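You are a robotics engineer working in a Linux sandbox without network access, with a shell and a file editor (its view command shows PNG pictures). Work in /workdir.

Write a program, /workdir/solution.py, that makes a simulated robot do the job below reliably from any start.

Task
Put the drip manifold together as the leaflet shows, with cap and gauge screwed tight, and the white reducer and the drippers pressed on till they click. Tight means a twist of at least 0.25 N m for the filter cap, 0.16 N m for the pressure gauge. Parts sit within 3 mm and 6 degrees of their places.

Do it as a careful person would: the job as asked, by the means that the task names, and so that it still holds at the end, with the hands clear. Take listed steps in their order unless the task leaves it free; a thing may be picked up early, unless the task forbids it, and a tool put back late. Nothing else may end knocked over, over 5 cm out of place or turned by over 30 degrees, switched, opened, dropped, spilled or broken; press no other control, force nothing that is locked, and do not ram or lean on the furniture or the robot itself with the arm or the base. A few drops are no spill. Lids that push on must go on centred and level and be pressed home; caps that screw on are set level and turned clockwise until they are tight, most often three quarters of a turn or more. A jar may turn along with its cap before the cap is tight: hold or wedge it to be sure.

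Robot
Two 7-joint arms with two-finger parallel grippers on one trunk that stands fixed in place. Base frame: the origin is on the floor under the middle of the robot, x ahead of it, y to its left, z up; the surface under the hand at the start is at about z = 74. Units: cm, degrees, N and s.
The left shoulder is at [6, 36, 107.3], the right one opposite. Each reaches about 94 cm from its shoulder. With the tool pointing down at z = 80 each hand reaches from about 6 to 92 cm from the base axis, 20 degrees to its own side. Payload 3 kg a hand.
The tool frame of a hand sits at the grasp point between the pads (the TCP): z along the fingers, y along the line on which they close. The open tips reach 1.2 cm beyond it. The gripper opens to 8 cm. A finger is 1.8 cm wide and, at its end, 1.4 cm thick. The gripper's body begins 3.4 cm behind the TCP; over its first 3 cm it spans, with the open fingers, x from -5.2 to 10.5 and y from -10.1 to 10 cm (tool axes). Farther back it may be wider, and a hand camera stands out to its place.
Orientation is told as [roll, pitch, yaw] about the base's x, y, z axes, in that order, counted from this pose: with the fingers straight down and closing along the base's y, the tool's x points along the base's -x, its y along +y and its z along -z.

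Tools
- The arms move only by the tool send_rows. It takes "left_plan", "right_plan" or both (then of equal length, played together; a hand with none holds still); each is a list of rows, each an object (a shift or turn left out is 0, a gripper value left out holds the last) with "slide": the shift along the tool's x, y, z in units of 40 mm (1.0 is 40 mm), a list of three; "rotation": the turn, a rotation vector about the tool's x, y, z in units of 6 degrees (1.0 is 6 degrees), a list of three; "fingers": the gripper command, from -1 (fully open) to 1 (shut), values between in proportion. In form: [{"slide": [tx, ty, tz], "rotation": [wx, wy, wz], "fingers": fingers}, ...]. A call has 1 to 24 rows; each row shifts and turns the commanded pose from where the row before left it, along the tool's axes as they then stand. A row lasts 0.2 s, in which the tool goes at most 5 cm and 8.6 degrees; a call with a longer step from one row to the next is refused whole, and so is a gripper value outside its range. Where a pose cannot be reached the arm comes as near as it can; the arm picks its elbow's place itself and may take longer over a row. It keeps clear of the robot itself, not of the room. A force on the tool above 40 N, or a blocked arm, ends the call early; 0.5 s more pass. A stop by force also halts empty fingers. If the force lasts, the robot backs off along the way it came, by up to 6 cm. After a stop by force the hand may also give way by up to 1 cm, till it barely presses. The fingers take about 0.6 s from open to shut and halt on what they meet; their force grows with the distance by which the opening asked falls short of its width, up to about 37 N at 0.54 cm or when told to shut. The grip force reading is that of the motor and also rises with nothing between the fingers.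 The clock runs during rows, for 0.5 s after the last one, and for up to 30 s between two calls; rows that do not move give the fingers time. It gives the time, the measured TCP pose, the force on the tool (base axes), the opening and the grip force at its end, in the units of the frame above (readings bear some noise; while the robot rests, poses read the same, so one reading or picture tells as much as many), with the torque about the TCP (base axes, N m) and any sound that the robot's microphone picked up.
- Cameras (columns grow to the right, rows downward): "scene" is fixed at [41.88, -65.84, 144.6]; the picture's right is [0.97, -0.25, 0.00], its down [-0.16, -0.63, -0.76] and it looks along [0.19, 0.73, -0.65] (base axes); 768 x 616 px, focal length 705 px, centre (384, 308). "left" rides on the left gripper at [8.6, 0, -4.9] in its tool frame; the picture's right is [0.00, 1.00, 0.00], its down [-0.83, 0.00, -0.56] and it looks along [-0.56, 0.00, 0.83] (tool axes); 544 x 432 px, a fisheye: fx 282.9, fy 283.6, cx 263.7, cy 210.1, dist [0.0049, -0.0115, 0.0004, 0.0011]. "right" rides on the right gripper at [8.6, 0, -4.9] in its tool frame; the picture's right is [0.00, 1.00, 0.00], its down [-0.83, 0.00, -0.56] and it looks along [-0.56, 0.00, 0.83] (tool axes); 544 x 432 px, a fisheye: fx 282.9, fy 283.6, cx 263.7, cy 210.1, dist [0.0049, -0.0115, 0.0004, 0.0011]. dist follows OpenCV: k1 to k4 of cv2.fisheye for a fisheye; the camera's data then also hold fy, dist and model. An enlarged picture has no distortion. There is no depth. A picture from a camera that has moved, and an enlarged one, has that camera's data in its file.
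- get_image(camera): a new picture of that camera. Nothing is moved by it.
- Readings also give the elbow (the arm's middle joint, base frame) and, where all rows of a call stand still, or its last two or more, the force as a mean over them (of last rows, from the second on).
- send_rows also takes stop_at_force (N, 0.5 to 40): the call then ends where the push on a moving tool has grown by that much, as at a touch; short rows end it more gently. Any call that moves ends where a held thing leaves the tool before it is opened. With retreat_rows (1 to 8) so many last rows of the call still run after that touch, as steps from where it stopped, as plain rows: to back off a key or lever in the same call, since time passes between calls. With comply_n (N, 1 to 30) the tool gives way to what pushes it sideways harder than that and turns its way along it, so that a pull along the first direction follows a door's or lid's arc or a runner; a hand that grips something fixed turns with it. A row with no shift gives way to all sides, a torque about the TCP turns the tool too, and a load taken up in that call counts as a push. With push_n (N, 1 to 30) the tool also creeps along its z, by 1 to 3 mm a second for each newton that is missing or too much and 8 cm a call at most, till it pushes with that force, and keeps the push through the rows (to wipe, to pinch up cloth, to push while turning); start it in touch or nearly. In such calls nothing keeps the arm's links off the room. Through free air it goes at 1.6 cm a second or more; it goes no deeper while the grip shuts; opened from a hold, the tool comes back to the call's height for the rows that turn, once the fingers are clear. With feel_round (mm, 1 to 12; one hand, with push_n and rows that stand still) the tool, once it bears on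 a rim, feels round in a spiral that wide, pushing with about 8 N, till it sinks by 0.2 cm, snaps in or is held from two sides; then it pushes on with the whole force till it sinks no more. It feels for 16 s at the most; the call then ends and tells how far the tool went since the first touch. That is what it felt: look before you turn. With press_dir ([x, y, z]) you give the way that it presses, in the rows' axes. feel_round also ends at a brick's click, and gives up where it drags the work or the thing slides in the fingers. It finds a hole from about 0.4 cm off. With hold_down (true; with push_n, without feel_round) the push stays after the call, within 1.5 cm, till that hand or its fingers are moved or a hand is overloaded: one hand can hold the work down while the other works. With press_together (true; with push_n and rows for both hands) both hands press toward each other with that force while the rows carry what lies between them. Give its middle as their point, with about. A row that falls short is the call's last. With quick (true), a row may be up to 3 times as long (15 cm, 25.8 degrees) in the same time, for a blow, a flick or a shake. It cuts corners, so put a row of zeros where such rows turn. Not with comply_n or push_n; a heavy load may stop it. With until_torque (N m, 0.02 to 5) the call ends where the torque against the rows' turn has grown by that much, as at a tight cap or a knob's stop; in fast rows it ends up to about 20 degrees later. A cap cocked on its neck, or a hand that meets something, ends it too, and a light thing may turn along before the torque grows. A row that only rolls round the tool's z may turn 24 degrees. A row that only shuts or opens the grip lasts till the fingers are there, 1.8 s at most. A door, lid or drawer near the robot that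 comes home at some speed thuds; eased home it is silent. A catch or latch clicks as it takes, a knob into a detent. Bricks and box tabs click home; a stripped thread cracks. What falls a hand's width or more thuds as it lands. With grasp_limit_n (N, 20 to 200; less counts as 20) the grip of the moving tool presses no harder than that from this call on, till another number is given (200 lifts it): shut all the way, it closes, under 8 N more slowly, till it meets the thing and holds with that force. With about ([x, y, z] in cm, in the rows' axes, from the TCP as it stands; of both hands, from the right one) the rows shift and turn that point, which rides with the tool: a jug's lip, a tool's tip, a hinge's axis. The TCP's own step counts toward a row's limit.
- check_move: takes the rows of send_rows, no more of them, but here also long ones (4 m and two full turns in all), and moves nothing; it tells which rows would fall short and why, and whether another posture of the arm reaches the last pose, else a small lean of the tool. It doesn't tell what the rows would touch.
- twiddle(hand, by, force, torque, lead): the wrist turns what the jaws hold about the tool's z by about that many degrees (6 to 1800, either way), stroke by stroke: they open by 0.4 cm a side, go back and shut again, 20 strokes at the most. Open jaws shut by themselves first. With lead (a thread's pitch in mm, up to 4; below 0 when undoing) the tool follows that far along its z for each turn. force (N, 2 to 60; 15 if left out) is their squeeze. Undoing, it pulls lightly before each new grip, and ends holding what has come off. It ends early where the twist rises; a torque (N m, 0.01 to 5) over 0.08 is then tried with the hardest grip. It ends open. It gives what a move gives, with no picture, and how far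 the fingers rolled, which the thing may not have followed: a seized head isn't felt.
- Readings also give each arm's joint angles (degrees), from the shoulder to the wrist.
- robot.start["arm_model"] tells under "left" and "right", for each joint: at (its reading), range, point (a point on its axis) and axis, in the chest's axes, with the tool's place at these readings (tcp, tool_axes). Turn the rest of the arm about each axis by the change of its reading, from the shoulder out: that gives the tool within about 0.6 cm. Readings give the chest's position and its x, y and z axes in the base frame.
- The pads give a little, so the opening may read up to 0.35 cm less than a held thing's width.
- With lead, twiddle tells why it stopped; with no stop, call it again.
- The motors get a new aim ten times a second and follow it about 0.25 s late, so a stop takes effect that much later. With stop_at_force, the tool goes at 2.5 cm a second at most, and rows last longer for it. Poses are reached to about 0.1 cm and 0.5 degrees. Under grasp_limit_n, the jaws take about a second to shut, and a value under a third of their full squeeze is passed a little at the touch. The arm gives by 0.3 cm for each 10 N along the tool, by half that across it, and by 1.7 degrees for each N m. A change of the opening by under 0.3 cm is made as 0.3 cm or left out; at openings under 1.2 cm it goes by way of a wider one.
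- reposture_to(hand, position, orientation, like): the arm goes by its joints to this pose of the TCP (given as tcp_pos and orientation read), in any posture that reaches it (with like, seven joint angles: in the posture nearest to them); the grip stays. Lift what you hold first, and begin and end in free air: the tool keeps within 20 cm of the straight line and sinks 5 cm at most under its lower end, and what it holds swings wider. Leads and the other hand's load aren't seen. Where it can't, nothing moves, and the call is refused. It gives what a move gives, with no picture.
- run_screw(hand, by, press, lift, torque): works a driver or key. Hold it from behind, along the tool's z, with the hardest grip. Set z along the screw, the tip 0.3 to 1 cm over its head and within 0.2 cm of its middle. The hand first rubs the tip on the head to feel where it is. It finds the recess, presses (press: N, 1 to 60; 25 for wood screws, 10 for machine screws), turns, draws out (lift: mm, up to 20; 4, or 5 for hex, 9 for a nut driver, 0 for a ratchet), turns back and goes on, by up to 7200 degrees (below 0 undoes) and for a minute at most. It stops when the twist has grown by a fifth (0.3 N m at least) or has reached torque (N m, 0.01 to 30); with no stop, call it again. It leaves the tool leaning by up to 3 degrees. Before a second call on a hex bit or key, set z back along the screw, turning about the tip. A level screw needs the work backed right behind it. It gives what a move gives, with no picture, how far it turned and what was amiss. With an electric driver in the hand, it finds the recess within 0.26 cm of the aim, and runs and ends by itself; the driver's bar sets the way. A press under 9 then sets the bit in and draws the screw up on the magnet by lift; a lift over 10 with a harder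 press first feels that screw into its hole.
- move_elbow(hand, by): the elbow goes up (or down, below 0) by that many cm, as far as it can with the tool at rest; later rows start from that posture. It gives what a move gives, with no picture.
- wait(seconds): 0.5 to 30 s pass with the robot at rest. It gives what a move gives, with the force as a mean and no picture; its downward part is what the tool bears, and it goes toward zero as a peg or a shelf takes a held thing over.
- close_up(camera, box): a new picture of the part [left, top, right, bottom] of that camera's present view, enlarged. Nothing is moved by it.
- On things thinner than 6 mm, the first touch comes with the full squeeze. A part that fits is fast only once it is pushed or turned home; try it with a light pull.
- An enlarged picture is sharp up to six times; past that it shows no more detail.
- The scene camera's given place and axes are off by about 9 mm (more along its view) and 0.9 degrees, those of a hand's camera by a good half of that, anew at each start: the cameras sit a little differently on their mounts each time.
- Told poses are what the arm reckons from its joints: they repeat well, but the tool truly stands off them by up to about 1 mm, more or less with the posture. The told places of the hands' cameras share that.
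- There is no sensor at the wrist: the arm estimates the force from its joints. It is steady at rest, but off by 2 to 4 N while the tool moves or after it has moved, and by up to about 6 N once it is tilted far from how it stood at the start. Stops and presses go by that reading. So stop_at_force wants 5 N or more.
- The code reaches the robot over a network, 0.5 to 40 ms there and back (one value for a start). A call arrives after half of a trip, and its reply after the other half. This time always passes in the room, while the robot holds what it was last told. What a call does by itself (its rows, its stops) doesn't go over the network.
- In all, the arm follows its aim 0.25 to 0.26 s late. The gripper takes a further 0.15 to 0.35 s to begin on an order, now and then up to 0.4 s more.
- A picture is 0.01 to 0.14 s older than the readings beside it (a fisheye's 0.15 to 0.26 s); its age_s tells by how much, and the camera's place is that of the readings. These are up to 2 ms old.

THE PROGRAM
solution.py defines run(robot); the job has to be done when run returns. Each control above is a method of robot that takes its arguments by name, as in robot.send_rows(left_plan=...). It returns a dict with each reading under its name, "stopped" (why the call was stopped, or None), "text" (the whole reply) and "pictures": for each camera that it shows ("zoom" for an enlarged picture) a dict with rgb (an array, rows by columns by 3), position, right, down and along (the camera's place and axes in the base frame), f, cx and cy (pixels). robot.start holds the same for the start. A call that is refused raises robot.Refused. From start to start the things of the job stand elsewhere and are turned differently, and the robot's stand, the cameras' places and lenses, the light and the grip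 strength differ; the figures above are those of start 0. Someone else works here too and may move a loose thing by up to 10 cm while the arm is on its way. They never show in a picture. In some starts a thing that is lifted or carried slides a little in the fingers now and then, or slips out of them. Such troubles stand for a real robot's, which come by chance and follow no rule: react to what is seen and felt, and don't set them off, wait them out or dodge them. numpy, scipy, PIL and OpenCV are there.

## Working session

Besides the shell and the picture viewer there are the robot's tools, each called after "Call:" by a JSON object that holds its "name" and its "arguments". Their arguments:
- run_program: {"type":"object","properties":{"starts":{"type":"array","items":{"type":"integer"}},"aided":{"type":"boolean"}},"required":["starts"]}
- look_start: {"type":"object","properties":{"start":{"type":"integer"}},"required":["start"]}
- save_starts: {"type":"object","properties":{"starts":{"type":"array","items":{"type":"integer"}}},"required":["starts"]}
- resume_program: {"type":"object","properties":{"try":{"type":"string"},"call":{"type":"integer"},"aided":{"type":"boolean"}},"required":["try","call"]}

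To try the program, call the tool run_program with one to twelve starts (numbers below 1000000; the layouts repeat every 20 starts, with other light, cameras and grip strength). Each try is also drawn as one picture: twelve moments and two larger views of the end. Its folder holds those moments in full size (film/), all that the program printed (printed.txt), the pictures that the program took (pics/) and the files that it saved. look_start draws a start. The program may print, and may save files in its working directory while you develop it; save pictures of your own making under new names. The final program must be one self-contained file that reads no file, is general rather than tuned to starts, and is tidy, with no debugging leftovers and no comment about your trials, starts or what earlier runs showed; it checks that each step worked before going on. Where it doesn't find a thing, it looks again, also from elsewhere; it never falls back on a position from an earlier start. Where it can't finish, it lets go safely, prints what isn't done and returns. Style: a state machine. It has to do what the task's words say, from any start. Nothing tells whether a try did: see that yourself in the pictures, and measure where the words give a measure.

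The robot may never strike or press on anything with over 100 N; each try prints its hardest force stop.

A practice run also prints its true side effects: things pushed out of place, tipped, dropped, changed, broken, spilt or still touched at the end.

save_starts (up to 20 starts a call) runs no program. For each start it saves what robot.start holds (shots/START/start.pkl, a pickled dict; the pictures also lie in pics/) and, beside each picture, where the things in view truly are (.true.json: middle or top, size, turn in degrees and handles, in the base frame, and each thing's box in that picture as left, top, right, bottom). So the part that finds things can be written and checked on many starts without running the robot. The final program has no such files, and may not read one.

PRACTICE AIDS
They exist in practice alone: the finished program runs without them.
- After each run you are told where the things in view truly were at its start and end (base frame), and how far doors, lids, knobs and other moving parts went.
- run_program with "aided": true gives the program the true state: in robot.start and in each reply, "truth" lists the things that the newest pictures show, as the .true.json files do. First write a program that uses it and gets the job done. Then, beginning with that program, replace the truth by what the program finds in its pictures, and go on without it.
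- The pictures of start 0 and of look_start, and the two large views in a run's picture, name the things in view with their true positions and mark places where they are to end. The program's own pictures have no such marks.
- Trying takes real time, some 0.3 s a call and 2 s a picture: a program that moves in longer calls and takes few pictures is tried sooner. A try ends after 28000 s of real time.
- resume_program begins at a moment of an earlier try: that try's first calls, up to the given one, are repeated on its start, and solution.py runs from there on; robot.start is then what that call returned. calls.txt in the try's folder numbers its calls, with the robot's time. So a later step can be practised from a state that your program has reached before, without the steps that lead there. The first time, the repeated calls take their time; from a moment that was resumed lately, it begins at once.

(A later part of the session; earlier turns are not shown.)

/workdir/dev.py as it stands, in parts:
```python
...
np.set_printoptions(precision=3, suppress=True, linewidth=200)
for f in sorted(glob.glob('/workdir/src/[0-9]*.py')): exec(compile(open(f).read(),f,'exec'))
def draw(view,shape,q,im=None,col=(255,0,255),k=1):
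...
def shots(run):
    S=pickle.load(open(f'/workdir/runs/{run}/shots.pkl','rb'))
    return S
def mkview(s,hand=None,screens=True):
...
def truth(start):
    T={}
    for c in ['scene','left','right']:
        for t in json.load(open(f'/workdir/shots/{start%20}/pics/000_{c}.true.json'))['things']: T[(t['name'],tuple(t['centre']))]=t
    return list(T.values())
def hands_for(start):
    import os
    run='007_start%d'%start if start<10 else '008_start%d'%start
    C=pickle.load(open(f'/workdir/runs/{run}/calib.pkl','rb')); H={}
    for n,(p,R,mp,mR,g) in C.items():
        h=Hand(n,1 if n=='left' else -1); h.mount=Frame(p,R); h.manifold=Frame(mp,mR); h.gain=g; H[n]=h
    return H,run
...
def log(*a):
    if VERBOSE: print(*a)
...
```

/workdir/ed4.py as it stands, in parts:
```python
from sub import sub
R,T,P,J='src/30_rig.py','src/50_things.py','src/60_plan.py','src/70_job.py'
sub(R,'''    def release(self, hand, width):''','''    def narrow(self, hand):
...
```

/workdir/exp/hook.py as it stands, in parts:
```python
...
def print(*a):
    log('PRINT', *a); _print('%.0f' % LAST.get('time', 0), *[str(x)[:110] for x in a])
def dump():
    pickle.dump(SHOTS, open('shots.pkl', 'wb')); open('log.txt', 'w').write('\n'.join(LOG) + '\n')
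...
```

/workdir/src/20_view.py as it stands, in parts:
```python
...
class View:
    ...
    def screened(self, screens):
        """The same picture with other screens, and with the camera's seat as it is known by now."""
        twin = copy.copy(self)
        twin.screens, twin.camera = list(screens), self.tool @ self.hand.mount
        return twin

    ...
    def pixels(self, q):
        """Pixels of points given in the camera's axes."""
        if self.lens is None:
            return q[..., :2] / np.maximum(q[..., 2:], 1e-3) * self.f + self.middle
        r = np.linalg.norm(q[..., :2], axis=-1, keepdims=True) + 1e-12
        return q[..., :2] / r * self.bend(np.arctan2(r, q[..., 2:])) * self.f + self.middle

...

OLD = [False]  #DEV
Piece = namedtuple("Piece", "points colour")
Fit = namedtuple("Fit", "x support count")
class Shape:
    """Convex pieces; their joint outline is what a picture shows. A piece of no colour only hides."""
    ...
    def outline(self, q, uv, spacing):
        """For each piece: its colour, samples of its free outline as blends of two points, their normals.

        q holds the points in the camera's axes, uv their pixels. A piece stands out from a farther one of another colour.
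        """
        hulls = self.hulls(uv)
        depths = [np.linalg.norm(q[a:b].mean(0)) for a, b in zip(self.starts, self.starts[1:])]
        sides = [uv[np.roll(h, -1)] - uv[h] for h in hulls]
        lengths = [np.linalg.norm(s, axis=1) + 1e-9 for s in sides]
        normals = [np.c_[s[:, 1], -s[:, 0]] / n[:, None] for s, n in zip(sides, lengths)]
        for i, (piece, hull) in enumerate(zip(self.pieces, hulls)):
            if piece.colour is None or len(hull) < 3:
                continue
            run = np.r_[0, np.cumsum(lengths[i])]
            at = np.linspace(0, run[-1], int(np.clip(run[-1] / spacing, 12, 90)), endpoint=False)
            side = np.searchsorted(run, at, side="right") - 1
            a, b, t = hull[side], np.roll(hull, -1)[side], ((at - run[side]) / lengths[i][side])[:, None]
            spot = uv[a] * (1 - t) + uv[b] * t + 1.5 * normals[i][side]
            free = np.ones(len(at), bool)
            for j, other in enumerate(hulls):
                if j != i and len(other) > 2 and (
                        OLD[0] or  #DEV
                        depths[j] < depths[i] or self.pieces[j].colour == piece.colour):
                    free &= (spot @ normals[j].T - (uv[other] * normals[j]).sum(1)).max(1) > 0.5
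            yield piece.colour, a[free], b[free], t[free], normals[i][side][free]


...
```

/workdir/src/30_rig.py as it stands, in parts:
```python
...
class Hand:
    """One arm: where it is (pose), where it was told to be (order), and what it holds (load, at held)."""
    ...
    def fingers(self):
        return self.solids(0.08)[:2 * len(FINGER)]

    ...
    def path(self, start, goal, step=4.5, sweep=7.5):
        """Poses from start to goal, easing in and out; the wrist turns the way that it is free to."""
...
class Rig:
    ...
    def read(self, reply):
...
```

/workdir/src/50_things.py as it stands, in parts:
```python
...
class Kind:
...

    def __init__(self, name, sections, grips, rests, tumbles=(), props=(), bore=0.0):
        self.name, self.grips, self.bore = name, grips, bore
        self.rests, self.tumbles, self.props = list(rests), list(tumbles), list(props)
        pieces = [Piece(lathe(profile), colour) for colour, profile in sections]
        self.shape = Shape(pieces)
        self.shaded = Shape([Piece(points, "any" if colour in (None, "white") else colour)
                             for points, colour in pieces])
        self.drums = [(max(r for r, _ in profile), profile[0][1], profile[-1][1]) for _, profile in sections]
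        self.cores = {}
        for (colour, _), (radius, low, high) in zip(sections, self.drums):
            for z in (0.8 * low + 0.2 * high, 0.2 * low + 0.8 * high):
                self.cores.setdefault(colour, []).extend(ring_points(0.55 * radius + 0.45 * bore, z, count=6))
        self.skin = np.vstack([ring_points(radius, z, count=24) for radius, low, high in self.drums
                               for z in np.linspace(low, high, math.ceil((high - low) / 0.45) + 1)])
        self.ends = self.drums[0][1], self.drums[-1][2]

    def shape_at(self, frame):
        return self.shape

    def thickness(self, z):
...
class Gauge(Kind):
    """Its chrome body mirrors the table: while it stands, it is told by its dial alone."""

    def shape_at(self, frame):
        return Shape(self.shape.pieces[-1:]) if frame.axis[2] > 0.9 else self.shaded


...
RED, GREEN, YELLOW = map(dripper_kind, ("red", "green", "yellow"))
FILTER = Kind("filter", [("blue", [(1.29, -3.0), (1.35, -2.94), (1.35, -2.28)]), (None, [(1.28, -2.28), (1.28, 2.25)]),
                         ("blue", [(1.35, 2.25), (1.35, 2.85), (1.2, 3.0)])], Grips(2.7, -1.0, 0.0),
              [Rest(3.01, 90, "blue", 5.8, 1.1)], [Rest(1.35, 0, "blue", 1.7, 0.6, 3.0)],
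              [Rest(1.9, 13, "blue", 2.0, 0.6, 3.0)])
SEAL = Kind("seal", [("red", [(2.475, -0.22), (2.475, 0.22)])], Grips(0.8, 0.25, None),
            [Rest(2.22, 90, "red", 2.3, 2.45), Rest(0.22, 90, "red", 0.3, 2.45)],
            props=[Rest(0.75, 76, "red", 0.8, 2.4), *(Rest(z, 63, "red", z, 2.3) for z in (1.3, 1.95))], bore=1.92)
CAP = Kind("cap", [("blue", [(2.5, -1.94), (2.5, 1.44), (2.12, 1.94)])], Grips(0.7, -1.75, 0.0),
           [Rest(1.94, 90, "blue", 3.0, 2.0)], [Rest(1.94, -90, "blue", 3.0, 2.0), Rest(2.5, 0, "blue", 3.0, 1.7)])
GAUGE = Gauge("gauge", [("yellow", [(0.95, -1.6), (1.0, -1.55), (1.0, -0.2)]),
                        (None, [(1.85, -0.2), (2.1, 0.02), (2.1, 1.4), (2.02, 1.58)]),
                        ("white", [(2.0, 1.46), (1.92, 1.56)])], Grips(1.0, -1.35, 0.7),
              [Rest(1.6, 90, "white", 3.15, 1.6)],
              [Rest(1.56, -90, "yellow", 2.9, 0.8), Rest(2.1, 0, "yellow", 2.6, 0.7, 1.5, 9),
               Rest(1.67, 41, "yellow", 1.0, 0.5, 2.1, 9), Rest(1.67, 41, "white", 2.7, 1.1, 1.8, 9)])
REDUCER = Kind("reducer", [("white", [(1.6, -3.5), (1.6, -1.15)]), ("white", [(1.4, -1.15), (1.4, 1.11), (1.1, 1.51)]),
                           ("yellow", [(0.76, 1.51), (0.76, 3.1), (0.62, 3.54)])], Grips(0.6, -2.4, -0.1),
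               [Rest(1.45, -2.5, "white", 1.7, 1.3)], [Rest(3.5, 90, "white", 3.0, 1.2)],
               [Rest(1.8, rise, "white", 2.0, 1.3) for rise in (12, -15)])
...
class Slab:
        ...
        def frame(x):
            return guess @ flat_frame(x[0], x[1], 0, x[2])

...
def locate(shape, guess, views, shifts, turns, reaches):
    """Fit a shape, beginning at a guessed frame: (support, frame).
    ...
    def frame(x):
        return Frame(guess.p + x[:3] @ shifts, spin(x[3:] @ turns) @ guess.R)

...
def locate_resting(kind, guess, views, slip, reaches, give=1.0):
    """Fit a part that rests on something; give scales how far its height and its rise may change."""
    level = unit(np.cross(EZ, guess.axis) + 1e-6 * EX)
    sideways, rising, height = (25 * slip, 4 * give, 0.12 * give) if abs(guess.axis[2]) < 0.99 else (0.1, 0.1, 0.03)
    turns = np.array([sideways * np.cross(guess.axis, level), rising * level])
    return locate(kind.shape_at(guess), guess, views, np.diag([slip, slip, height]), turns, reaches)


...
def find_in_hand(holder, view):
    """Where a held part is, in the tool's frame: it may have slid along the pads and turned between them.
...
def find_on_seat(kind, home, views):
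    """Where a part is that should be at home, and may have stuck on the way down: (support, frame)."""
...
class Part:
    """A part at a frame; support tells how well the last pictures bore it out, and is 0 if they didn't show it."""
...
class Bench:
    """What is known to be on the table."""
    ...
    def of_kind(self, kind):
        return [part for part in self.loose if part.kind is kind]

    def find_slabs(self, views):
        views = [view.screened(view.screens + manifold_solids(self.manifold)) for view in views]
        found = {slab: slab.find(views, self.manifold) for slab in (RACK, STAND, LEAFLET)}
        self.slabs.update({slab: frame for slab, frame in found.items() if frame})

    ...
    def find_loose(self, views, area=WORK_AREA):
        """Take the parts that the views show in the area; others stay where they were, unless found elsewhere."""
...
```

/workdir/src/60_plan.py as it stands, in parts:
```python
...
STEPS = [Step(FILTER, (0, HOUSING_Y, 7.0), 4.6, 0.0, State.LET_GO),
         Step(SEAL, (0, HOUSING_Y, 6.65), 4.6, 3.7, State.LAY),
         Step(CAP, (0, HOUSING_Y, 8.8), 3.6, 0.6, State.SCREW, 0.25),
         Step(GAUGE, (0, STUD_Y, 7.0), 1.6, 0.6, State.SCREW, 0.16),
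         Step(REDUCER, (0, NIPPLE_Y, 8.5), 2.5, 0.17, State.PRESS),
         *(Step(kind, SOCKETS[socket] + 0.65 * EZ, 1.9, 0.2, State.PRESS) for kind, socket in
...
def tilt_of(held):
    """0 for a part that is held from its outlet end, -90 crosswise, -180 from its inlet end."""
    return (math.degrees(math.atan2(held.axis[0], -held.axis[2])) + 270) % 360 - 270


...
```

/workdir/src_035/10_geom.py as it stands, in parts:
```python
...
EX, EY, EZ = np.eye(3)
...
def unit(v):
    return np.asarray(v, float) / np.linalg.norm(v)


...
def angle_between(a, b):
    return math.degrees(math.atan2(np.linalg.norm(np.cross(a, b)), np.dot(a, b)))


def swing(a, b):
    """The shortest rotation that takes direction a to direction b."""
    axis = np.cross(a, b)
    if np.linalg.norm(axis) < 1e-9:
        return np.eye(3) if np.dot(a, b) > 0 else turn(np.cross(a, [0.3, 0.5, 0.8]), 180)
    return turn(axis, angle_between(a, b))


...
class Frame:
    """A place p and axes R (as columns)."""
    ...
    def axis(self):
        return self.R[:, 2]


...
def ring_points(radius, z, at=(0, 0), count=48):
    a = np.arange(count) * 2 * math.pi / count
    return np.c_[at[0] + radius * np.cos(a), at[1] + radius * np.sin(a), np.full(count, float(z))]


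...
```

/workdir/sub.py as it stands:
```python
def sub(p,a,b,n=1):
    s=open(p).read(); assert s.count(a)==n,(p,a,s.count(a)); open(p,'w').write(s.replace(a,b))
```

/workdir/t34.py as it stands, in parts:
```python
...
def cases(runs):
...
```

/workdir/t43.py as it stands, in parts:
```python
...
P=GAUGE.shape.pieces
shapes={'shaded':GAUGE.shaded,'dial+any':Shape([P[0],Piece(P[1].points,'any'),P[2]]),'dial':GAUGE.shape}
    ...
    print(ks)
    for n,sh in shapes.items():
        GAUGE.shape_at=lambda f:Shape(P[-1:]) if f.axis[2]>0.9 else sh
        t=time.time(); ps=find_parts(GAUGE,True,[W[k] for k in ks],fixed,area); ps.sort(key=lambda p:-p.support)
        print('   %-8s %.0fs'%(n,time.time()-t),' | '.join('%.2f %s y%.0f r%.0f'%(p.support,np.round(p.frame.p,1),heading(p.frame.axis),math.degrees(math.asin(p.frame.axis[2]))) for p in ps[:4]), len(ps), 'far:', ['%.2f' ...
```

View /workdir/v/a.png

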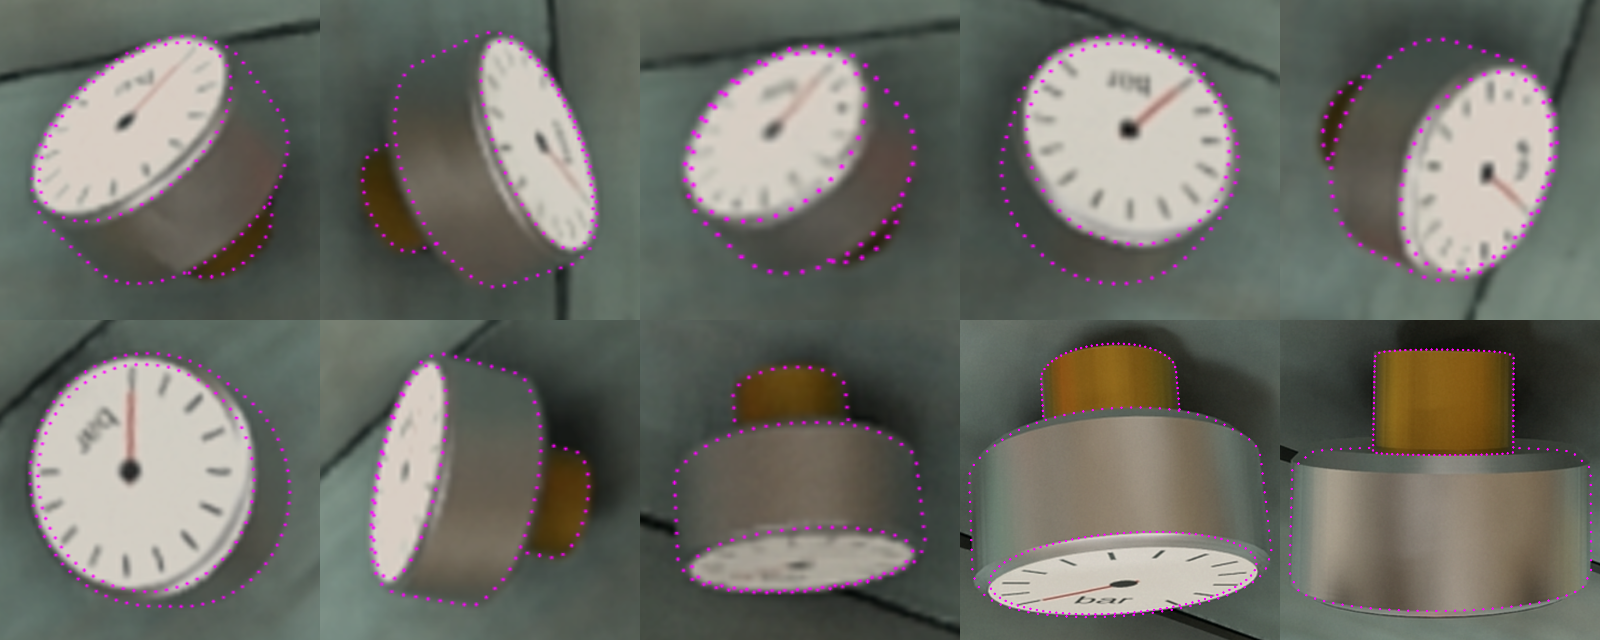

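```bash
cd /workdir && export OMP_NUM_THREADS=1 && python3 - <<'E'
from sub import sub
V='src/20_view.py'
sub(V,'''                if j != i and len(other) > 2 and (
                        OLD[0] or  #DEV
                        depths[j] < depths[i] or self.pieces[j].colour == piece.colour):
''','''                if j != i and len(other) > 2 and (depths[j] < depths[i] or self.pieces[j].colour == piece.colour):
''')
sub(V,'OLD = [False]  #DEV\n','')
sub(V,'''        q holds the points in the camera's axes, uv their pixels. A piece stands out from a farther one of another colour.
''','''        q holds the points in the camera's axes, uv their pixels. A piece shows against a farther one of another colour.
''')
T='src/50_things.py'
sub(T,'''    def __init__(self, name, sections, grips, rests,''','''    faint = (None, "white")

    def __init__(self, name, sections, grips, rests,''')
sub(T,'''        self.shaded = Shape([Piece(points, "any" if colour in (None, "white") else colour)
                             for points, colour in pieces])
''','''        self.shaded = Shape([Piece(points, "any" if colour in self.faint else colour) for points, colour in pieces])
''')
sub(T,'''    def shape_at(self, frame):
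        return self.shape
''','''    def shapes_at(self, frame):
        """The shapes that have to fit, one after the other, if the part rests in this frame."""
        return [self.shape]
''')
sub(T,'''    """Its chrome body mirrors the table: while it stands, it is told by its dial alone."""

    def shape_at(self, frame):
        return Shape(self.shape.pieces[-1:]) if frame.axis[2] > 0.9 else self.shaded
''','''    """Its chrome body mirrors the table: it is told by its dial, and once it has fallen by stub and body as well."""

    faint = (None,)

    def shapes_at(self, frame):
        return [Shape(self.shape.pieces[-1:])] if frame.axis[2] > 0.9 else [self.shape, self.shaded]
''')
sub(T,'("white", [(2.0, 1.46), (1.92, 1.56)])','("white", [(1.93, 1.54), (1.92, 1.58)])')
sub(T,'''    return locate(kind.shape_at(guess), guess, views, np.diag([slip, slip, height]), turns, reaches)
''','''    least = 1.0
    for shape in kind.shapes_at(guess):
        if least > 0.4:
            support, guess = locate(shape, guess, views, np.diag([slip, slip, height]), turns, reaches)
            least = min(least, support)
    return least, guess
''')
sub('dev.py',"for f in sorted(glob.glob('/workdir/src/[0-9]*.py'))","import os\nfor f in sorted(glob.glob('/workdir/'+os.environ.get('SRC','src')+'/[0-9]*.py'))")
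E
cat > reg.py <<'E'
"""Regression on recorded shots: writes v/reg_<SRC>.pkl"""
import dev,sys,os
from dev import *
import t34
K={k.name:k for k in (RED,GREEN,YELLOW,FILTER,SEAL,CAP,GAUGE,REDUCER)}
runs=[r for r in sorted(os.listdir('runs')) if r[:3] in ('029','031','033','034','035') and os.path.exists(f'runs/{r}/shots.pkl')]
out={}
for run in runs:
    S=shots(run); L=open(f'runs/{run}/log.txt').read().splitlines(); kind_at={}; kind=None; after={}
    for n,l in enumerate(L):
        w=l.split()
        if len(w)>3 and w[1]=='==': kind=' '.join(w[3:])
        if len(w)>1 and w[0]=='[pic': kind_at[int(w[1])]=kind; after[int(w[1])]=L[n+1]
    for i,s in enumerate(S):
        who=s['who']
        if 'bring' in who and 'see_load' in who:
            (hn,(kn,p,R)),=s['loads'].items()
            if K[kn] not in (FILTER,GAUGE,REDUCER): continue
            v=mkview(s); h=v.hand; h.load=Part(K[kn],None); h.held=Frame(p,R); sup,held=find_in_hand(h,v.screened(h.fingers()))
            out['own',kn,run,i]=(sup,*(held.p-p),tilt_of(held)-tilt_of(h.held))
        elif 'check' in who and K.get(kind_at[i]) in (FILTER,GAUGE,REDUCER):
            k=K[kind_at[i]]; st=next(x for x in STEPS if x.kind is k); home=Frame(Frame(*s['manifold'])(st.place))
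            sup,fr=find_on_seat(k,home,[mkview(s)]); out['seat',k.name,run,i]=(sup,*(fr.p-home.p),angle_between(fr.axis,EZ))
        elif 'sharpen' in who and K.get(kind_at[i]) in (FILTER,GAUGE,REDUCER) and 'sharpen' in after[i]:
            import re
            a=[np.array(x.split(),float) for x in re.findall(r'\[([^\]]*)\]',after[i])]; k=K[kind_at[i]]
            g=Frame(a[1]-a[0],swing(EZ,unit(a[2])) if a[2][2]<0.999 else None)
            sup,fr=locate_resting(k,g,[mkview(s)],0.2,(0.3,0.2,0.12,0.08,0.05),0.5); out['sharpen',k.name,run,i]=(sup,*(fr.p-a[1]),angle_between(fr.axis,a[2]))
    for _,i,s,hn,kind,nominal in t34.cases([run]):
        if kind not in (FILTER,REDUCER): continue
        v=mkview(s); h=Hand(hn,1); h.pose=v.poses[hn]; h.width=v.widths[hn]; h.load=Part(kind,None); h.held=nominal
        sup,held=find_in_hand(h,v.screened(v.screens[:8])); out['taker',kind.name,run,i]=(sup,*(held.p-nominal.p),angle_between(held.axis,nominal.axis))
    # survey
    first=next(i for i,s in enumerate(S) if 'choose' in s['who'] or 'look' in s['who'][1:2] and 'look' in s['who'][2:3])
    H={}
    for s in S[first:]:
        if s['cam'] not in H: h=H[s['cam']]=Hand(s['cam'],1); h.mount=Frame(*s['mount']); h.gain=s['gain']; h.manifold=Frame(*s['manifold'])
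    if len(H)==2:
        V=[mkview(s,H[s['cam']]) for s in S[:first]]; V=[v for v in V if v.lens is not None]
        b=Bench([FILTER,GAUGE,REDUCER]); b.manifold=H['left'].manifold; b.find_slabs(V); b.find_loose(V)
        T={t['name'].split()[-1]:np.array(t['centre']) for t in truth(int(run.split('start')[1]))}
        for k in (FILTER,GAUGE,REDUCER):
            p=next(iter(b.of_kind(k)),None); out['survey',k.name,run,0]=(p.support,*(p.frame.p-T[k.name]),0) if p and k.name in T else (0,0,0,0,0)
pickle.dump(out,open('v/reg_%s.pkl'%os.environ.get('SRC','src'),'wb'))
E
cat > regcmp.py <<'E'
import pickle,numpy as np
np.set_printoptions(precision=2,suppress=True,linewidth=200)
A,B=(pickle.load(open('v/reg_%s.pkl'%n,'rb')) for n in ('src_035','src'))
for g in sorted({k[:2] for k in A}):
    ks=[k for k in A if k[:2]==g]
    for n,D in (('old',A),('new',B)):
        x=np.array([D[k] for k in ks]); print('%-18s %s n%d sup min %.2f p10 %.2f med %.2f | med %s mad %s max %s'%(' '.join(g),n,len(x),x[:,0].min(),np.percentile(x[:,0],10),np.median(x[:,0]),np.median(x[:,1:],0),np.mean(abs(x[:,1:]-np.median(x[:,1:],0)),0),abs(x[:,1:]).max(0)))
E
(SRC=src_035 python3 reg.py > v/reg_a.txt 2>&1 &) ; time python3 reg.py; sleep 20; cat v/reg_a.txt; python3 regcmp.py
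```

```text
Traceback (most recent call last):
  File "/workdir/reg.py", line 34, in <module>
    first=next(i for i,s in enumerate(S) if 'choose' in s['who'] or 'look' in s['who'][1:2] and 'look' in s['who'][2:3])
StopIterationTraceback (most recent call last):
  File "/workdir/reg.py", line 34, in <module>
    first=next(i for i,s in enumerate(S) if 'choose' in s['who'] or 'look' in s['who'][1:2] and 'look' in s['who'][2:3])
StopIteration

real	0m2.120s
user	0m1.803s
sys	0m0.222s
Traceback (most recent call last):
  File "/workdir/regcmp.py", line 3, in <module>
    A,B=(pickle.load(open('v/reg_%s.pkl'%n,'rb')) for n in ('src_035','src'))
    ^^^
  File "/workdir/regcmp.py", line 3, in <genexpr>
    A,B=(pickle.load(open('v/reg_%s.pkl'%n,'rb')) for n in ('src_035','src'))
                     ~~~~^^^^^^^^^^^^^^^^^^^^^^^
FileNotFoundError: [Errno 2] No such file or directory: 'v/reg_src_035.pkl'
```

```bash
cd /workdir && export OMP_NUM_THREADS=1 && grep -m22 '\[pic' runs/034_start313/log.txt | tail -8; python3 - <<'E'
s=open('reg.py').read()
s=s.replace("first=next(i for i,s in enumerate(S) if 'choose' in s['who'] or 'look' in s['who'][1:2] and 'look' in s['who'][2:3])","first=next(i for i,s in enumerate(S) if 'sharpen' in s['who'])-1")
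open('reg.py','w').write(s)
E
(SRC=src_035 python3 reg.py > v/reg_a.txt 2>&1 &) ; time python3 reg.py; sleep 20; cat v/reg_a.txt; python3 regcmp.py
```

```text
   [pic 14 right look<calibrate<run]
   [pic 15 right zoom<calibrate<run]
   [pic 16 right zoom<calibrate<run]
   [pic 17 right look<calibrate<run]
   [pic 18 left look<look<run]
   [pic 19 left zoom<sharpen<look]
   [pic 20 left zoom<sharpen<pick]
   [pic 21 left zoom<see_load<bring]
own filter         old n20 sup min 0.89 p10 0.92 med 0.98 | med [ 0.01  0.   -0.02 -0.36] mad [0.02 0.01 0.1  0.25] max [0.07 0.03 1.46 1.29]
own filter         new n20 sup min 0.92 p10 0.95 med 0.99 | med [-0.01  0.   -0.   -1.09] mad [0.02 0.01 0.1  0.13] max [0.09 0.03 1.46 1.47]
own gauge          old n23 sup min 0.69 p10 0.76 med 0.90 | med [-0.06  0.    0.12  1.51] mad [0.09 0.   0.06 0.26] max [0.36 0.01 0.48 2.31]
own gauge          new n23 sup min 0.49 p10 0.53 med 0.62 | med [ 0.07  0.   -0.02 -1.7 ] mad [0.1  0.01 0.07 1.19] max [0.41 0.04 0.47 2.42]
own reducer        old n19 sup min 0.77 p10 0.87 med 0.91 | med [-0.07  0.    0.09 -0.78] mad [0.03 0.   0.02 0.41] max [0.14 0.01 0.16 1.81]
own reducer        new n19 sup min 0.81 p10 0.89 med 0.93 | med [-0.08  0.    0.09 -0.68] mad [0.02 0.   0.02 0.34] max [0.16 0.01 0.16 1.85]
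seat filter        old n20 sup min 1.01 p10 1.01 med 1.03 | med [-0.   -0.01 -0.02  0.81] mad [0.01 0.01 0.02 0.3 ] max [0.07 0.04 0.07 1.39]
seat filter        new n20 sup min 1.00 p10 1.01 med 1.03 | med [-0.01 -0.01 -0.07  1.5 ] mad [0.01 0.01 0.02 0.15] max [0.07 0.03 0.12 1.88]
seat gauge         old n19 sup min 0.90 p10 0.91 med 0.96 | med [-0.01  0.01 -0.01  1.22] mad [0.02 0.01 0.03 0.37] max [0.05 0.04 0.11 2.42]
seat gauge         new n19 sup min 0.72 p10 0.75 med 0.90 | med [-0.   -0.01  0.07  1.78] mad [0.01 0.01 0.02 0.5 ] max [0.05 0.04 0.1  4.4 ]
seat reducer       old n19 sup min 0.96 p10 0.99 med 1.02 | med [-0.01  0.01  0.04  0.71] mad [0.01 0.02 0.02 0.14] max [0.06 0.06 0.1  0.99]
seat reducer       new n19 sup min 0.95 p10 1.00 med 1.02 | med [0.02 0.01 0.01 0.22] mad [0.01 0.02 0.03 0.12] max [0.05 0.05 0.1  0.92]
sharpen filter     old n58 sup min 0.00 p10 0.67 med 0.98 | med [ 0.   0.  -0.   0.1] mad [0.01 0.01 0.01 0.1 ] max [0.17 0.09 0.1  1.94]
sharpen filter     new n58 sup min 0.05 p10 0.60 med 0.98 | med [ 0.   -0.   -0.01  0.11] mad [0.03 0.01 0.01 0.25] max [0.23 0.17 0.12 1.96]
sharpen gauge      old n46 sup min 0.43 p10 0.55 med 0.67 | med [-0.   -0.    0.    0.02] mad [0.01 0.   0.01 0.02] max [0.16 0.04 0.09 0.11]
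sharpen gauge      new n46 sup min 0.44 p10 0.48 med 0.88 | med [ 0.12  0.03 -0.07  0.05] mad [0.12 0.04 0.05 0.04] max [0.31 0.23 0.18 0.13]
sharpen reducer    old n54 sup min 0.59 p10 0.92 med 0.99 | med [-0.    0.   -0.    0.25] mad [0.02 0.01 0.01 0.2 ] max [0.52 0.11 0.12 5.33]
sharpen reducer    new n54 sup min 0.89 p10 0.94 med 0.98 | med [ 0.   -0.    0.    0.25] mad [0.01 0.01 0.01 0.17] max [0.42 0.1  0.03 5.23]
survey filter      old n19 sup min 0.79 p10 0.82 med 0.86 | med [-0.01 -0.03  0.01  0.  ] mad [0.05 0.04 0.   0.  ] max [0.13 0.2  0.02 0.  ]
survey filter      new n19 sup min 0.82 p10 0.84 med 0.88 | med [ 0.01 -0.03  0.01  0.  ] mad [0.04 0.04 0.   0.  ] max [0.13 0.2  0.03 0.  ]
survey gauge       old n19 sup min 0.94 p10 0.99 med 1.00 | med [-0.01 -0.07  0.    0.  ] mad [0.03 0.05 0.01 0.  ] max [0.13 0.14 0.02 0.  ]
survey gauge       new n19 sup min 0.76 p10 0.79 med 0.91 | med [ 0.   -0.07  0.    0.  ] mad [0.04 0.05 0.01 0.  ] max [0.11 0.16 0.02 0.  ]
survey reducer     old n19 sup min 0.83 p10 0.86 med 0.91 | med [ 0.02 -0.02 -0.02  0.  ] mad [0.05 0.04 0.03 0.  ] max [0.17 0.15 0.08 0.  ]
survey reducer     new n19 sup min 0.85 p10 0.87 med 0.92 | med [ 0.02 -0.03 -0.03  0.  ] mad [0.05 0.05 0.03 0.  ] max [0.16 0.16 0.08 0.  ]
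taker filter       old n3 sup min 0.97 p10 0.97 med 0.97 | med [ 0.23 -0.05 -0.13  0.61] mad [0.04 0.02 0.03 0.18] max [0.31 0.07 0.21 1.  ]
taker filter       new n3 sup min 0.99 p10 0.99 med 0.99 | med [ 0.27 -0.05 -0.16  0.59] mad [0.03 0.02 0.02 0.19] max [0.33 0.07 0.22 0.66]
taker reducer      old n19 sup min 0.77 p10 0.79 med 0.82 | med [ 0.03 -0.01 -0.07  0.49] mad [0.03 0.05 0.05 0.35] max [0.09 0.15 0.19 4.08]
taker reducer      new n19 sup min 0.82 p10 0.83 med 0.87 | med [ 0.03 -0.01 -0.05  0.52] mad [0.02 0.05 0.05 0.38] max [0.08 0.15 0.19 4.48]
real	2m16.852s
user	2m15.332s
sys	0m0.460s
```

```bash
cd /workdir && export OMP_NUM_THREADS=1 && python3 - <<'E'
from sub import sub
T='src/50_things.py'
sub(T,'''    faint = (None, "white")

''','')
sub(T,'''        self.shaded = Shape([Piece(points, "any" if colour in self.faint else colour) for points, colour in pieces])
''','''        self.shaded = Shape([Piece(points, "any" if colour in (None, "white") else colour)
                             for points, colour in pieces])
''')
sub(T,'''    faint = (None,)

    def shapes_at(self, frame):
        return [Shape(self.shape.pieces[-1:])] if frame.axis[2] > 0.9 else [self.shape, self.shaded]
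''','''    def shapes_at(self, frame):
        stub, body, bezel = self.shape.pieces
        if frame.axis[2] > 0.9:
            return [Shape([bezel])]
        dial = Piece(ring_points(1.92, self.ends[1]), "white")
        return [Shape([stub, Piece(body.points, colour), dial]) for colour in (None, "any")]
''')
sub(T,'("white", [(1.93, 1.54), (1.92, 1.58)])','("white", [(2.0, 1.46), (1.92, 1.56)])')
s=open('t43.py').read()
s=s.replace("    for n,sh in shapes.items():\n        GAUGE.shape_at=lambda f:Shape(P[-1:]) if f.axis[2]>0.9 else sh\n","    for n in ['']:\n")
open('t43.py','w').write(s)
E
(python3 t43.py > v/t43.txt 2>&1 &) ; python3 reg.py; python3 regcmp.py | grep gauge; cat v/t43.txt
```

```text
own gauge          old n23 sup min 0.69 p10 0.76 med 0.90 | med [-0.06  0.    0.12  1.51] mad [0.09 0.   0.06 0.26] max [0.36 0.01 0.48 2.31]
own gauge          new n23 sup min 0.71 p10 0.78 med 0.95 | med [-0.06 -0.    0.12  1.86] mad [0.09 0.   0.06 0.24] max [0.36 0.01 0.49 2.8 ]
seat gauge         old n19 sup min 0.90 p10 0.91 med 0.96 | med [-0.01  0.01 -0.01  1.22] mad [0.02 0.01 0.03 0.37] max [0.05 0.04 0.11 2.42]
seat gauge         new n19 sup min 0.90 p10 0.92 med 0.95 | med [-0.01  0.01 -0.02  1.4 ] mad [0.02 0.01 0.03 0.33] max [0.05 0.04 0.11 2.4 ]
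sharpen gauge      old n46 sup min 0.43 p10 0.55 med 0.67 | med [-0.   -0.    0.    0.02] mad [0.01 0.   0.01 0.02] max [0.16 0.04 0.09 0.11]
sharpen gauge      new n46 sup min 0.43 p10 0.55 med 0.67 | med [-0.   -0.    0.    0.02] mad [0.01 0.   0.01 0.02] max [0.16 0.04 0.09 0.11]
survey gauge       old n19 sup min 0.94 p10 0.99 med 1.00 | med [-0.01 -0.07  0.    0.  ] mad [0.03 0.05 0.01 0.  ] max [0.13 0.14 0.02 0.  ]
survey gauge       new n19 sup min 0.94 p10 0.99 med 1.00 | med [-0.01 -0.07  0.    0.  ] mad [0.03 0.05 0.01 0.  ] max [0.13 0.14 0.02 0.  ]
left 18 [79.051 -8.76  73.98 ] 0.009484310290293934
right 18 [79.038 -8.864 73.981] 0.000932290898986701
[187, 188, 190, 191, 193, 194]
            18s 0.85 [ 64.2 -10.9  75.5] y-149 r42 | 0.85 [ 64.2 -10.9  75.5] y-150 r42 | 0.85 [ 64.2 -10.9  75.6] y-148 r41 | 0.80 [ 64.3 -10.9  75.6] y-154 r38 4 far: []
[238, 239, 241, 242, 244, 245]
            17s 0.86 [ 64.2 -10.9  75.5] y-149 r42 | 0.85 [ 64.2 -10.9  75.6] y-146 r40 | 0.84 [ 64.3 -10.9  75.5] y-152 r41 | 0.83 [ 64.2 -10.9  75.5] y-150 r43 4 far: []
[270, 271, 273, 274, 276, 277]
            15s 0.86 [ 64.2 -10.9  75.5] y-149 r42 | 0.85 [ 64.3 -10.9  75.5] y-151 r41 | 0.85 [ 64.2 -10.9  75.5] y-149 r42 | 0.79 [ 64.2 -10.8  75.7] y-140 r38 4 far: []
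[331, 332, 334, 335, 337, 338]
            18s 0.82 [47.4 -5.5 75.6] y33 r37 | 0.81 [47.4 -5.5 75.6] y33 r37 | 0.81 [47.4 -5.5 75.6] y33 r37 | 0.80 [47.4 -5.5 75.6] y33 r37 4 far: []
[178]
            1s 0.80 [ 64.2 -11.   75.7] y-153 r42 | 0.80 [ 64.2 -11.   75.7] y-153 r42 | 0.79 [ 64.2 -11.   75.7] y-154 r42 3 far: []
[180]
            1s 0.77 [ 64.2 -11.1  75.8] y-153 r38 | 0.76 [ 64.2 -11.1  75.8] y-153 r38 | 0.75 [ 64.2 -11.1  75.8] y-153 r38 | 0.67 [ 64.3 -22.2  76.1] y-120 r-1 6 far: ['0.67', '0.64', '0.64']
[182]
            1s 0.89 [ 64.2 -11.   75.7] y-153 r41 | 0.88 [ 64.2 -11.   75.7] y-153 r41 | 0.81 [ 64.2 -11.1  75.7] y-155 r40 | 0.67 [ 62.4 -12.3  75.6] y43 r42 6 far: []
[260]
            1s 0.88 [ 64.2 -11.1  75.7] y-150 r44 | 0.86 [ 64.2 -11.1  75.7] y-150 r44 | 0.86 [ 64.2 -11.   75.7] y-149 r44 | 0.77 [ 62.8 -10.7  75.7] y-63 r46 5 far: []
[262]
            1s 0.91 [ 64.3 -11.1  75.7] y-151 r42 | 0.91 [ 64.3 -11.1  75.7] y-150 r42 | 0.90 [ 64.3 -11.1  75.7] y-151 r42 3 far: []
[265]
            1s 0.78 [ 64.2 -11.   75.6] y-154 r45 | 0.77 [ 64.2 -11.   75.6] y-150 r45 | 0.74 [ 64.2 -11.   75.6] y-152 r45 3 far: []
[295]
            1s 0.92 [ 64.2 -11.   75.8] y-153 r38 | 0.92 [ 64.2 -11.   75.8] y-153 r38 | 0.91 [ 64.2 -11.   75.8] y-153 r38 | 0.85 [ 64.2 -11.   75.7] y-153 r38 4 far: []
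[299]
            1s 0.83 [ 64.2 -11.   75.8] y-153 r39 | 0.82 [ 64.2 -11.   75.8] y-152 r39 2 far: []
[316]
            1s 0.85 [46.9 -6.1 75.8] y0 r38 | 0.84 [46.9 -6.1 75.8] y0 r38 2 far: []
[198]
            2s  0 far: []
[200]
            2s  0 far: []
[252]
            2s  0 far: []
[284]
            2s  0 far: []
[249]
            2s  0 far: []
[257]
            2s 0.88 [ 64.2 -11.1  75.7] y-150 r39 | 0.70 [ 62.2 -12.4  75.6] y-119 r90 2 far: []
[342]
            1s  0 far: []
```

```bash
cd /workdir && python3 - <<'E'
import glob,re,collections,numpy as np
D=collections.defaultdict(list); low=[]
for f in sorted(glob.glob('runs/0[23]*/log.txt')):
    if f[5:8]<'024': continue
    st=None; chosen=None
    L=open(f).read().splitlines()
    for n,l in enumerate(L):
        w=l.split()
        if len(w)>2 and w[1]=='==': st=w[2]
        if len(w)>2 and w[1] in('chosen','planned'): chosen=w[2] if w[3]!='dripper' else 'dripper'
        if len(w)>2 and w[1]=='sharpen':
            s=float(w[2]); D[st,chosen].append(s)
            if s<0.55 and st=='PICK':
                nxt=next((x for x in L[n+1:n+40] if 'found '+chosen in x or (chosen=='dripper' and 'dripper' in x and 'found' in x)),'')
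                low.append((f[5:-8],chosen,l[7:110],nxt[7:70]))
for k,v in sorted(D.items(),key=str): print(k,len(v),np.percentile(v,[0,5,25,50]).round(2))
for x in low: print(*x)
E
```

```text
('LOOK', 'cap') 35 [0.56 0.91 0.98 1.  ]
('LOOK', 'dripper') 202 [0.71 0.95 1.   1.  ]
('LOOK', 'filter') 37 [0.52 0.81 0.97 0.98]
('LOOK', 'gauge') 31 [0.   0.38 0.63 0.67]
('LOOK', 'reducer') 84 [0.01 0.73 0.85 0.94]
('LOOK', 'seal') 68 [0.94 1.   1.   1.  ]
('MAP', None) 100 [0.96 1.   1.   1.  ]
('PICK', 'cap') 34 [0.46 0.88 0.99 0.99]
('PICK', 'dripper') 189 [0.   0.96 1.   1.  ]
('PICK', 'filter') 37 [0.43 0.68 0.96 0.98]
('PICK', 'gauge') 31 [0.4  0.42 0.52 0.66]
('PICK', 'reducer') 54 [0.73 0.8  0.85 0.91]
('PICK', 'seal') 67 [0. 1. 1. 1.]
(None, None) 4 [1. 1. 1. 1.]
025_start0 gauge sharpen 0.41 [0.15 0.13 0.01] turn 0.0 [60.02 18.55 75.62] [-0. -0.  1.] 
025_start5 filter sharpen 0.43 [-0.03 -0.04 -0.08] turn 0.0 [81.54 36.69 76.87] [-0.  0.  1.] 
025_start6 gauge sharpen 0.40 [-0.04 -0.    0.06] turn 0.1 [51.67 46.69 75.67] [-0. -0.  1.] 
025_start6 filter sharpen 0.47 [-0.05 -0.03 -0.07] turn 0.0 [77.73 41.33 76.87] [-0.  0.  1.]   found filter 0.93 [44.14 29.93 75.34] [ 1.   -0.01 -0.01]
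029_start200 gauge sharpen 0.49 [0.01 0.05 0.05] turn 0.1 [59.86 18.42 75.68] [-0. -0.  1.] 
029_start221 gauge sharpen 0.43 [ 0.11  0.04 -0.01] turn 0.0 [50.16 -1.52 75.61] [-0. -0.  1.] 
031_start311 gauge sharpen 0.46 [ 0.27  0.06 -0.01] turn 0.0 [58.24  3.3  75.61] [-0. -0.  1.] 
031_start316 gauge sharpen 0.51 [0.01 0.05 0.05] turn 0.1 [58.76 13.85 75.68] [-0. -0.  1.] 
033_start309 seal sharpen 0.00 [0. 0. 0.] turn 0.0 [49.94  6.05 74.3 ] [-0. -0.  1.]   found seal 1.00 [55.83 10.61 74.22] [0. 0. 1.]
034_start314 gauge sharpen 0.48 [ 0.16  0.02 -0.01] turn 0.0 [64.3   0.9  75.61] [-0. -0.  1.] 
034_start318 gauge sharpen 0.53 [-0.01  0.01  0.05] turn 0.1 [58.72  0.42 75.68] [-0. -0.  1.] 
034_start318 dripper sharpen 0.00 [0. 0. 0.] turn 0.0 [ 59.12 -46.52  75.03] [-0.83 -0.55  0.  ]   found yellow dripper 0.98 [ 67.81 -52.42  75.  ] [ 0.54  0.84
034_start319 dripper sharpen 0.00 [0. 0. 0.] turn 0.0 [51.09 -5.64 75.08] [ 0.94 -0.33 -0.01]   found yellow dripper 1.00 [55.94 -9.83 75.02] [-0.06 -1.    0
035_start341 cap sharpen 0.46 [0.13 0.04 0.01] turn 7.0 [62.57 39.27 76.59] [-0.98  0.03  0.17]   found cap 0.96 [ 45.35 -11.39  75.94] [ 0. -0. -1.]
035_start341 gauge sharpen 0.44 [0.13 0.07 0.  ] turn 0.0 [50.15 -1.48 75.62] [-0. -0.  1.]   found gauge 1.00 [57.02  3.12 75.59] [0. 0. 1.]
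```

```bash
cd /workdir; ls; wc -l src/*.py; cat build.py
```

```text
around.py
build.py
dev.py
ed1.py
ed2.py
ed3.py
ed4.py
exp
fromrun.py
lg.sh
m_a.txt
m_b.txt
mk.py
mkq.py
mock.py
mont.py
pics
reg.py
regcmp.py
runs
shots
show.py
solution.py
src
src_024
src_026
src_029
src_035
src_old
start0
sub.py
t1.py
t10.py
t11.py
t12.py
t13.py
t14.py
t15.py
t16.py
t17.py
t18.py
t19.py
t2.py
t20.py
t21.py
t22.py
t23.py
t24.py
t25.py
t3.py
t30.py
t31.py
t32.py
t33.py
t34.py
t35.py
t36.py
t4.py
t40.py
t41.py
t42.py
t42b.py
t43.py
t5.py
t5b.py
t6.py
t7.py
t8.py
t9.py
tm.py
v
   168 src/10_geom.py
   176 src/20_view.py
   283 src/30_rig.py
    89 src/40_manifold.py
   352 src/50_things.py
   350 src/60_plan.py
   618 src/70_job.py
  2036 total
# build.py [final] [extra files]: makes solution.py
import sys,glob
src=''.join(open(f).read() for f in sorted(glob.glob('/workdir/src/[0-9]*.py')))
if 'final' in sys.argv[1:]:
    src=''.join(l for l in src.splitlines(True) if not l.rstrip().endswith('#DEV'))
else:
    src+='\n\n'+''.join(open(f).read() for f in sys.argv[1:]+['/workdir/exp/hook.py'])
compile(src,'solution.py','exec'); open('/workdir/solution.py','w').write(src); print(len(src.splitlines()),'lines')
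```

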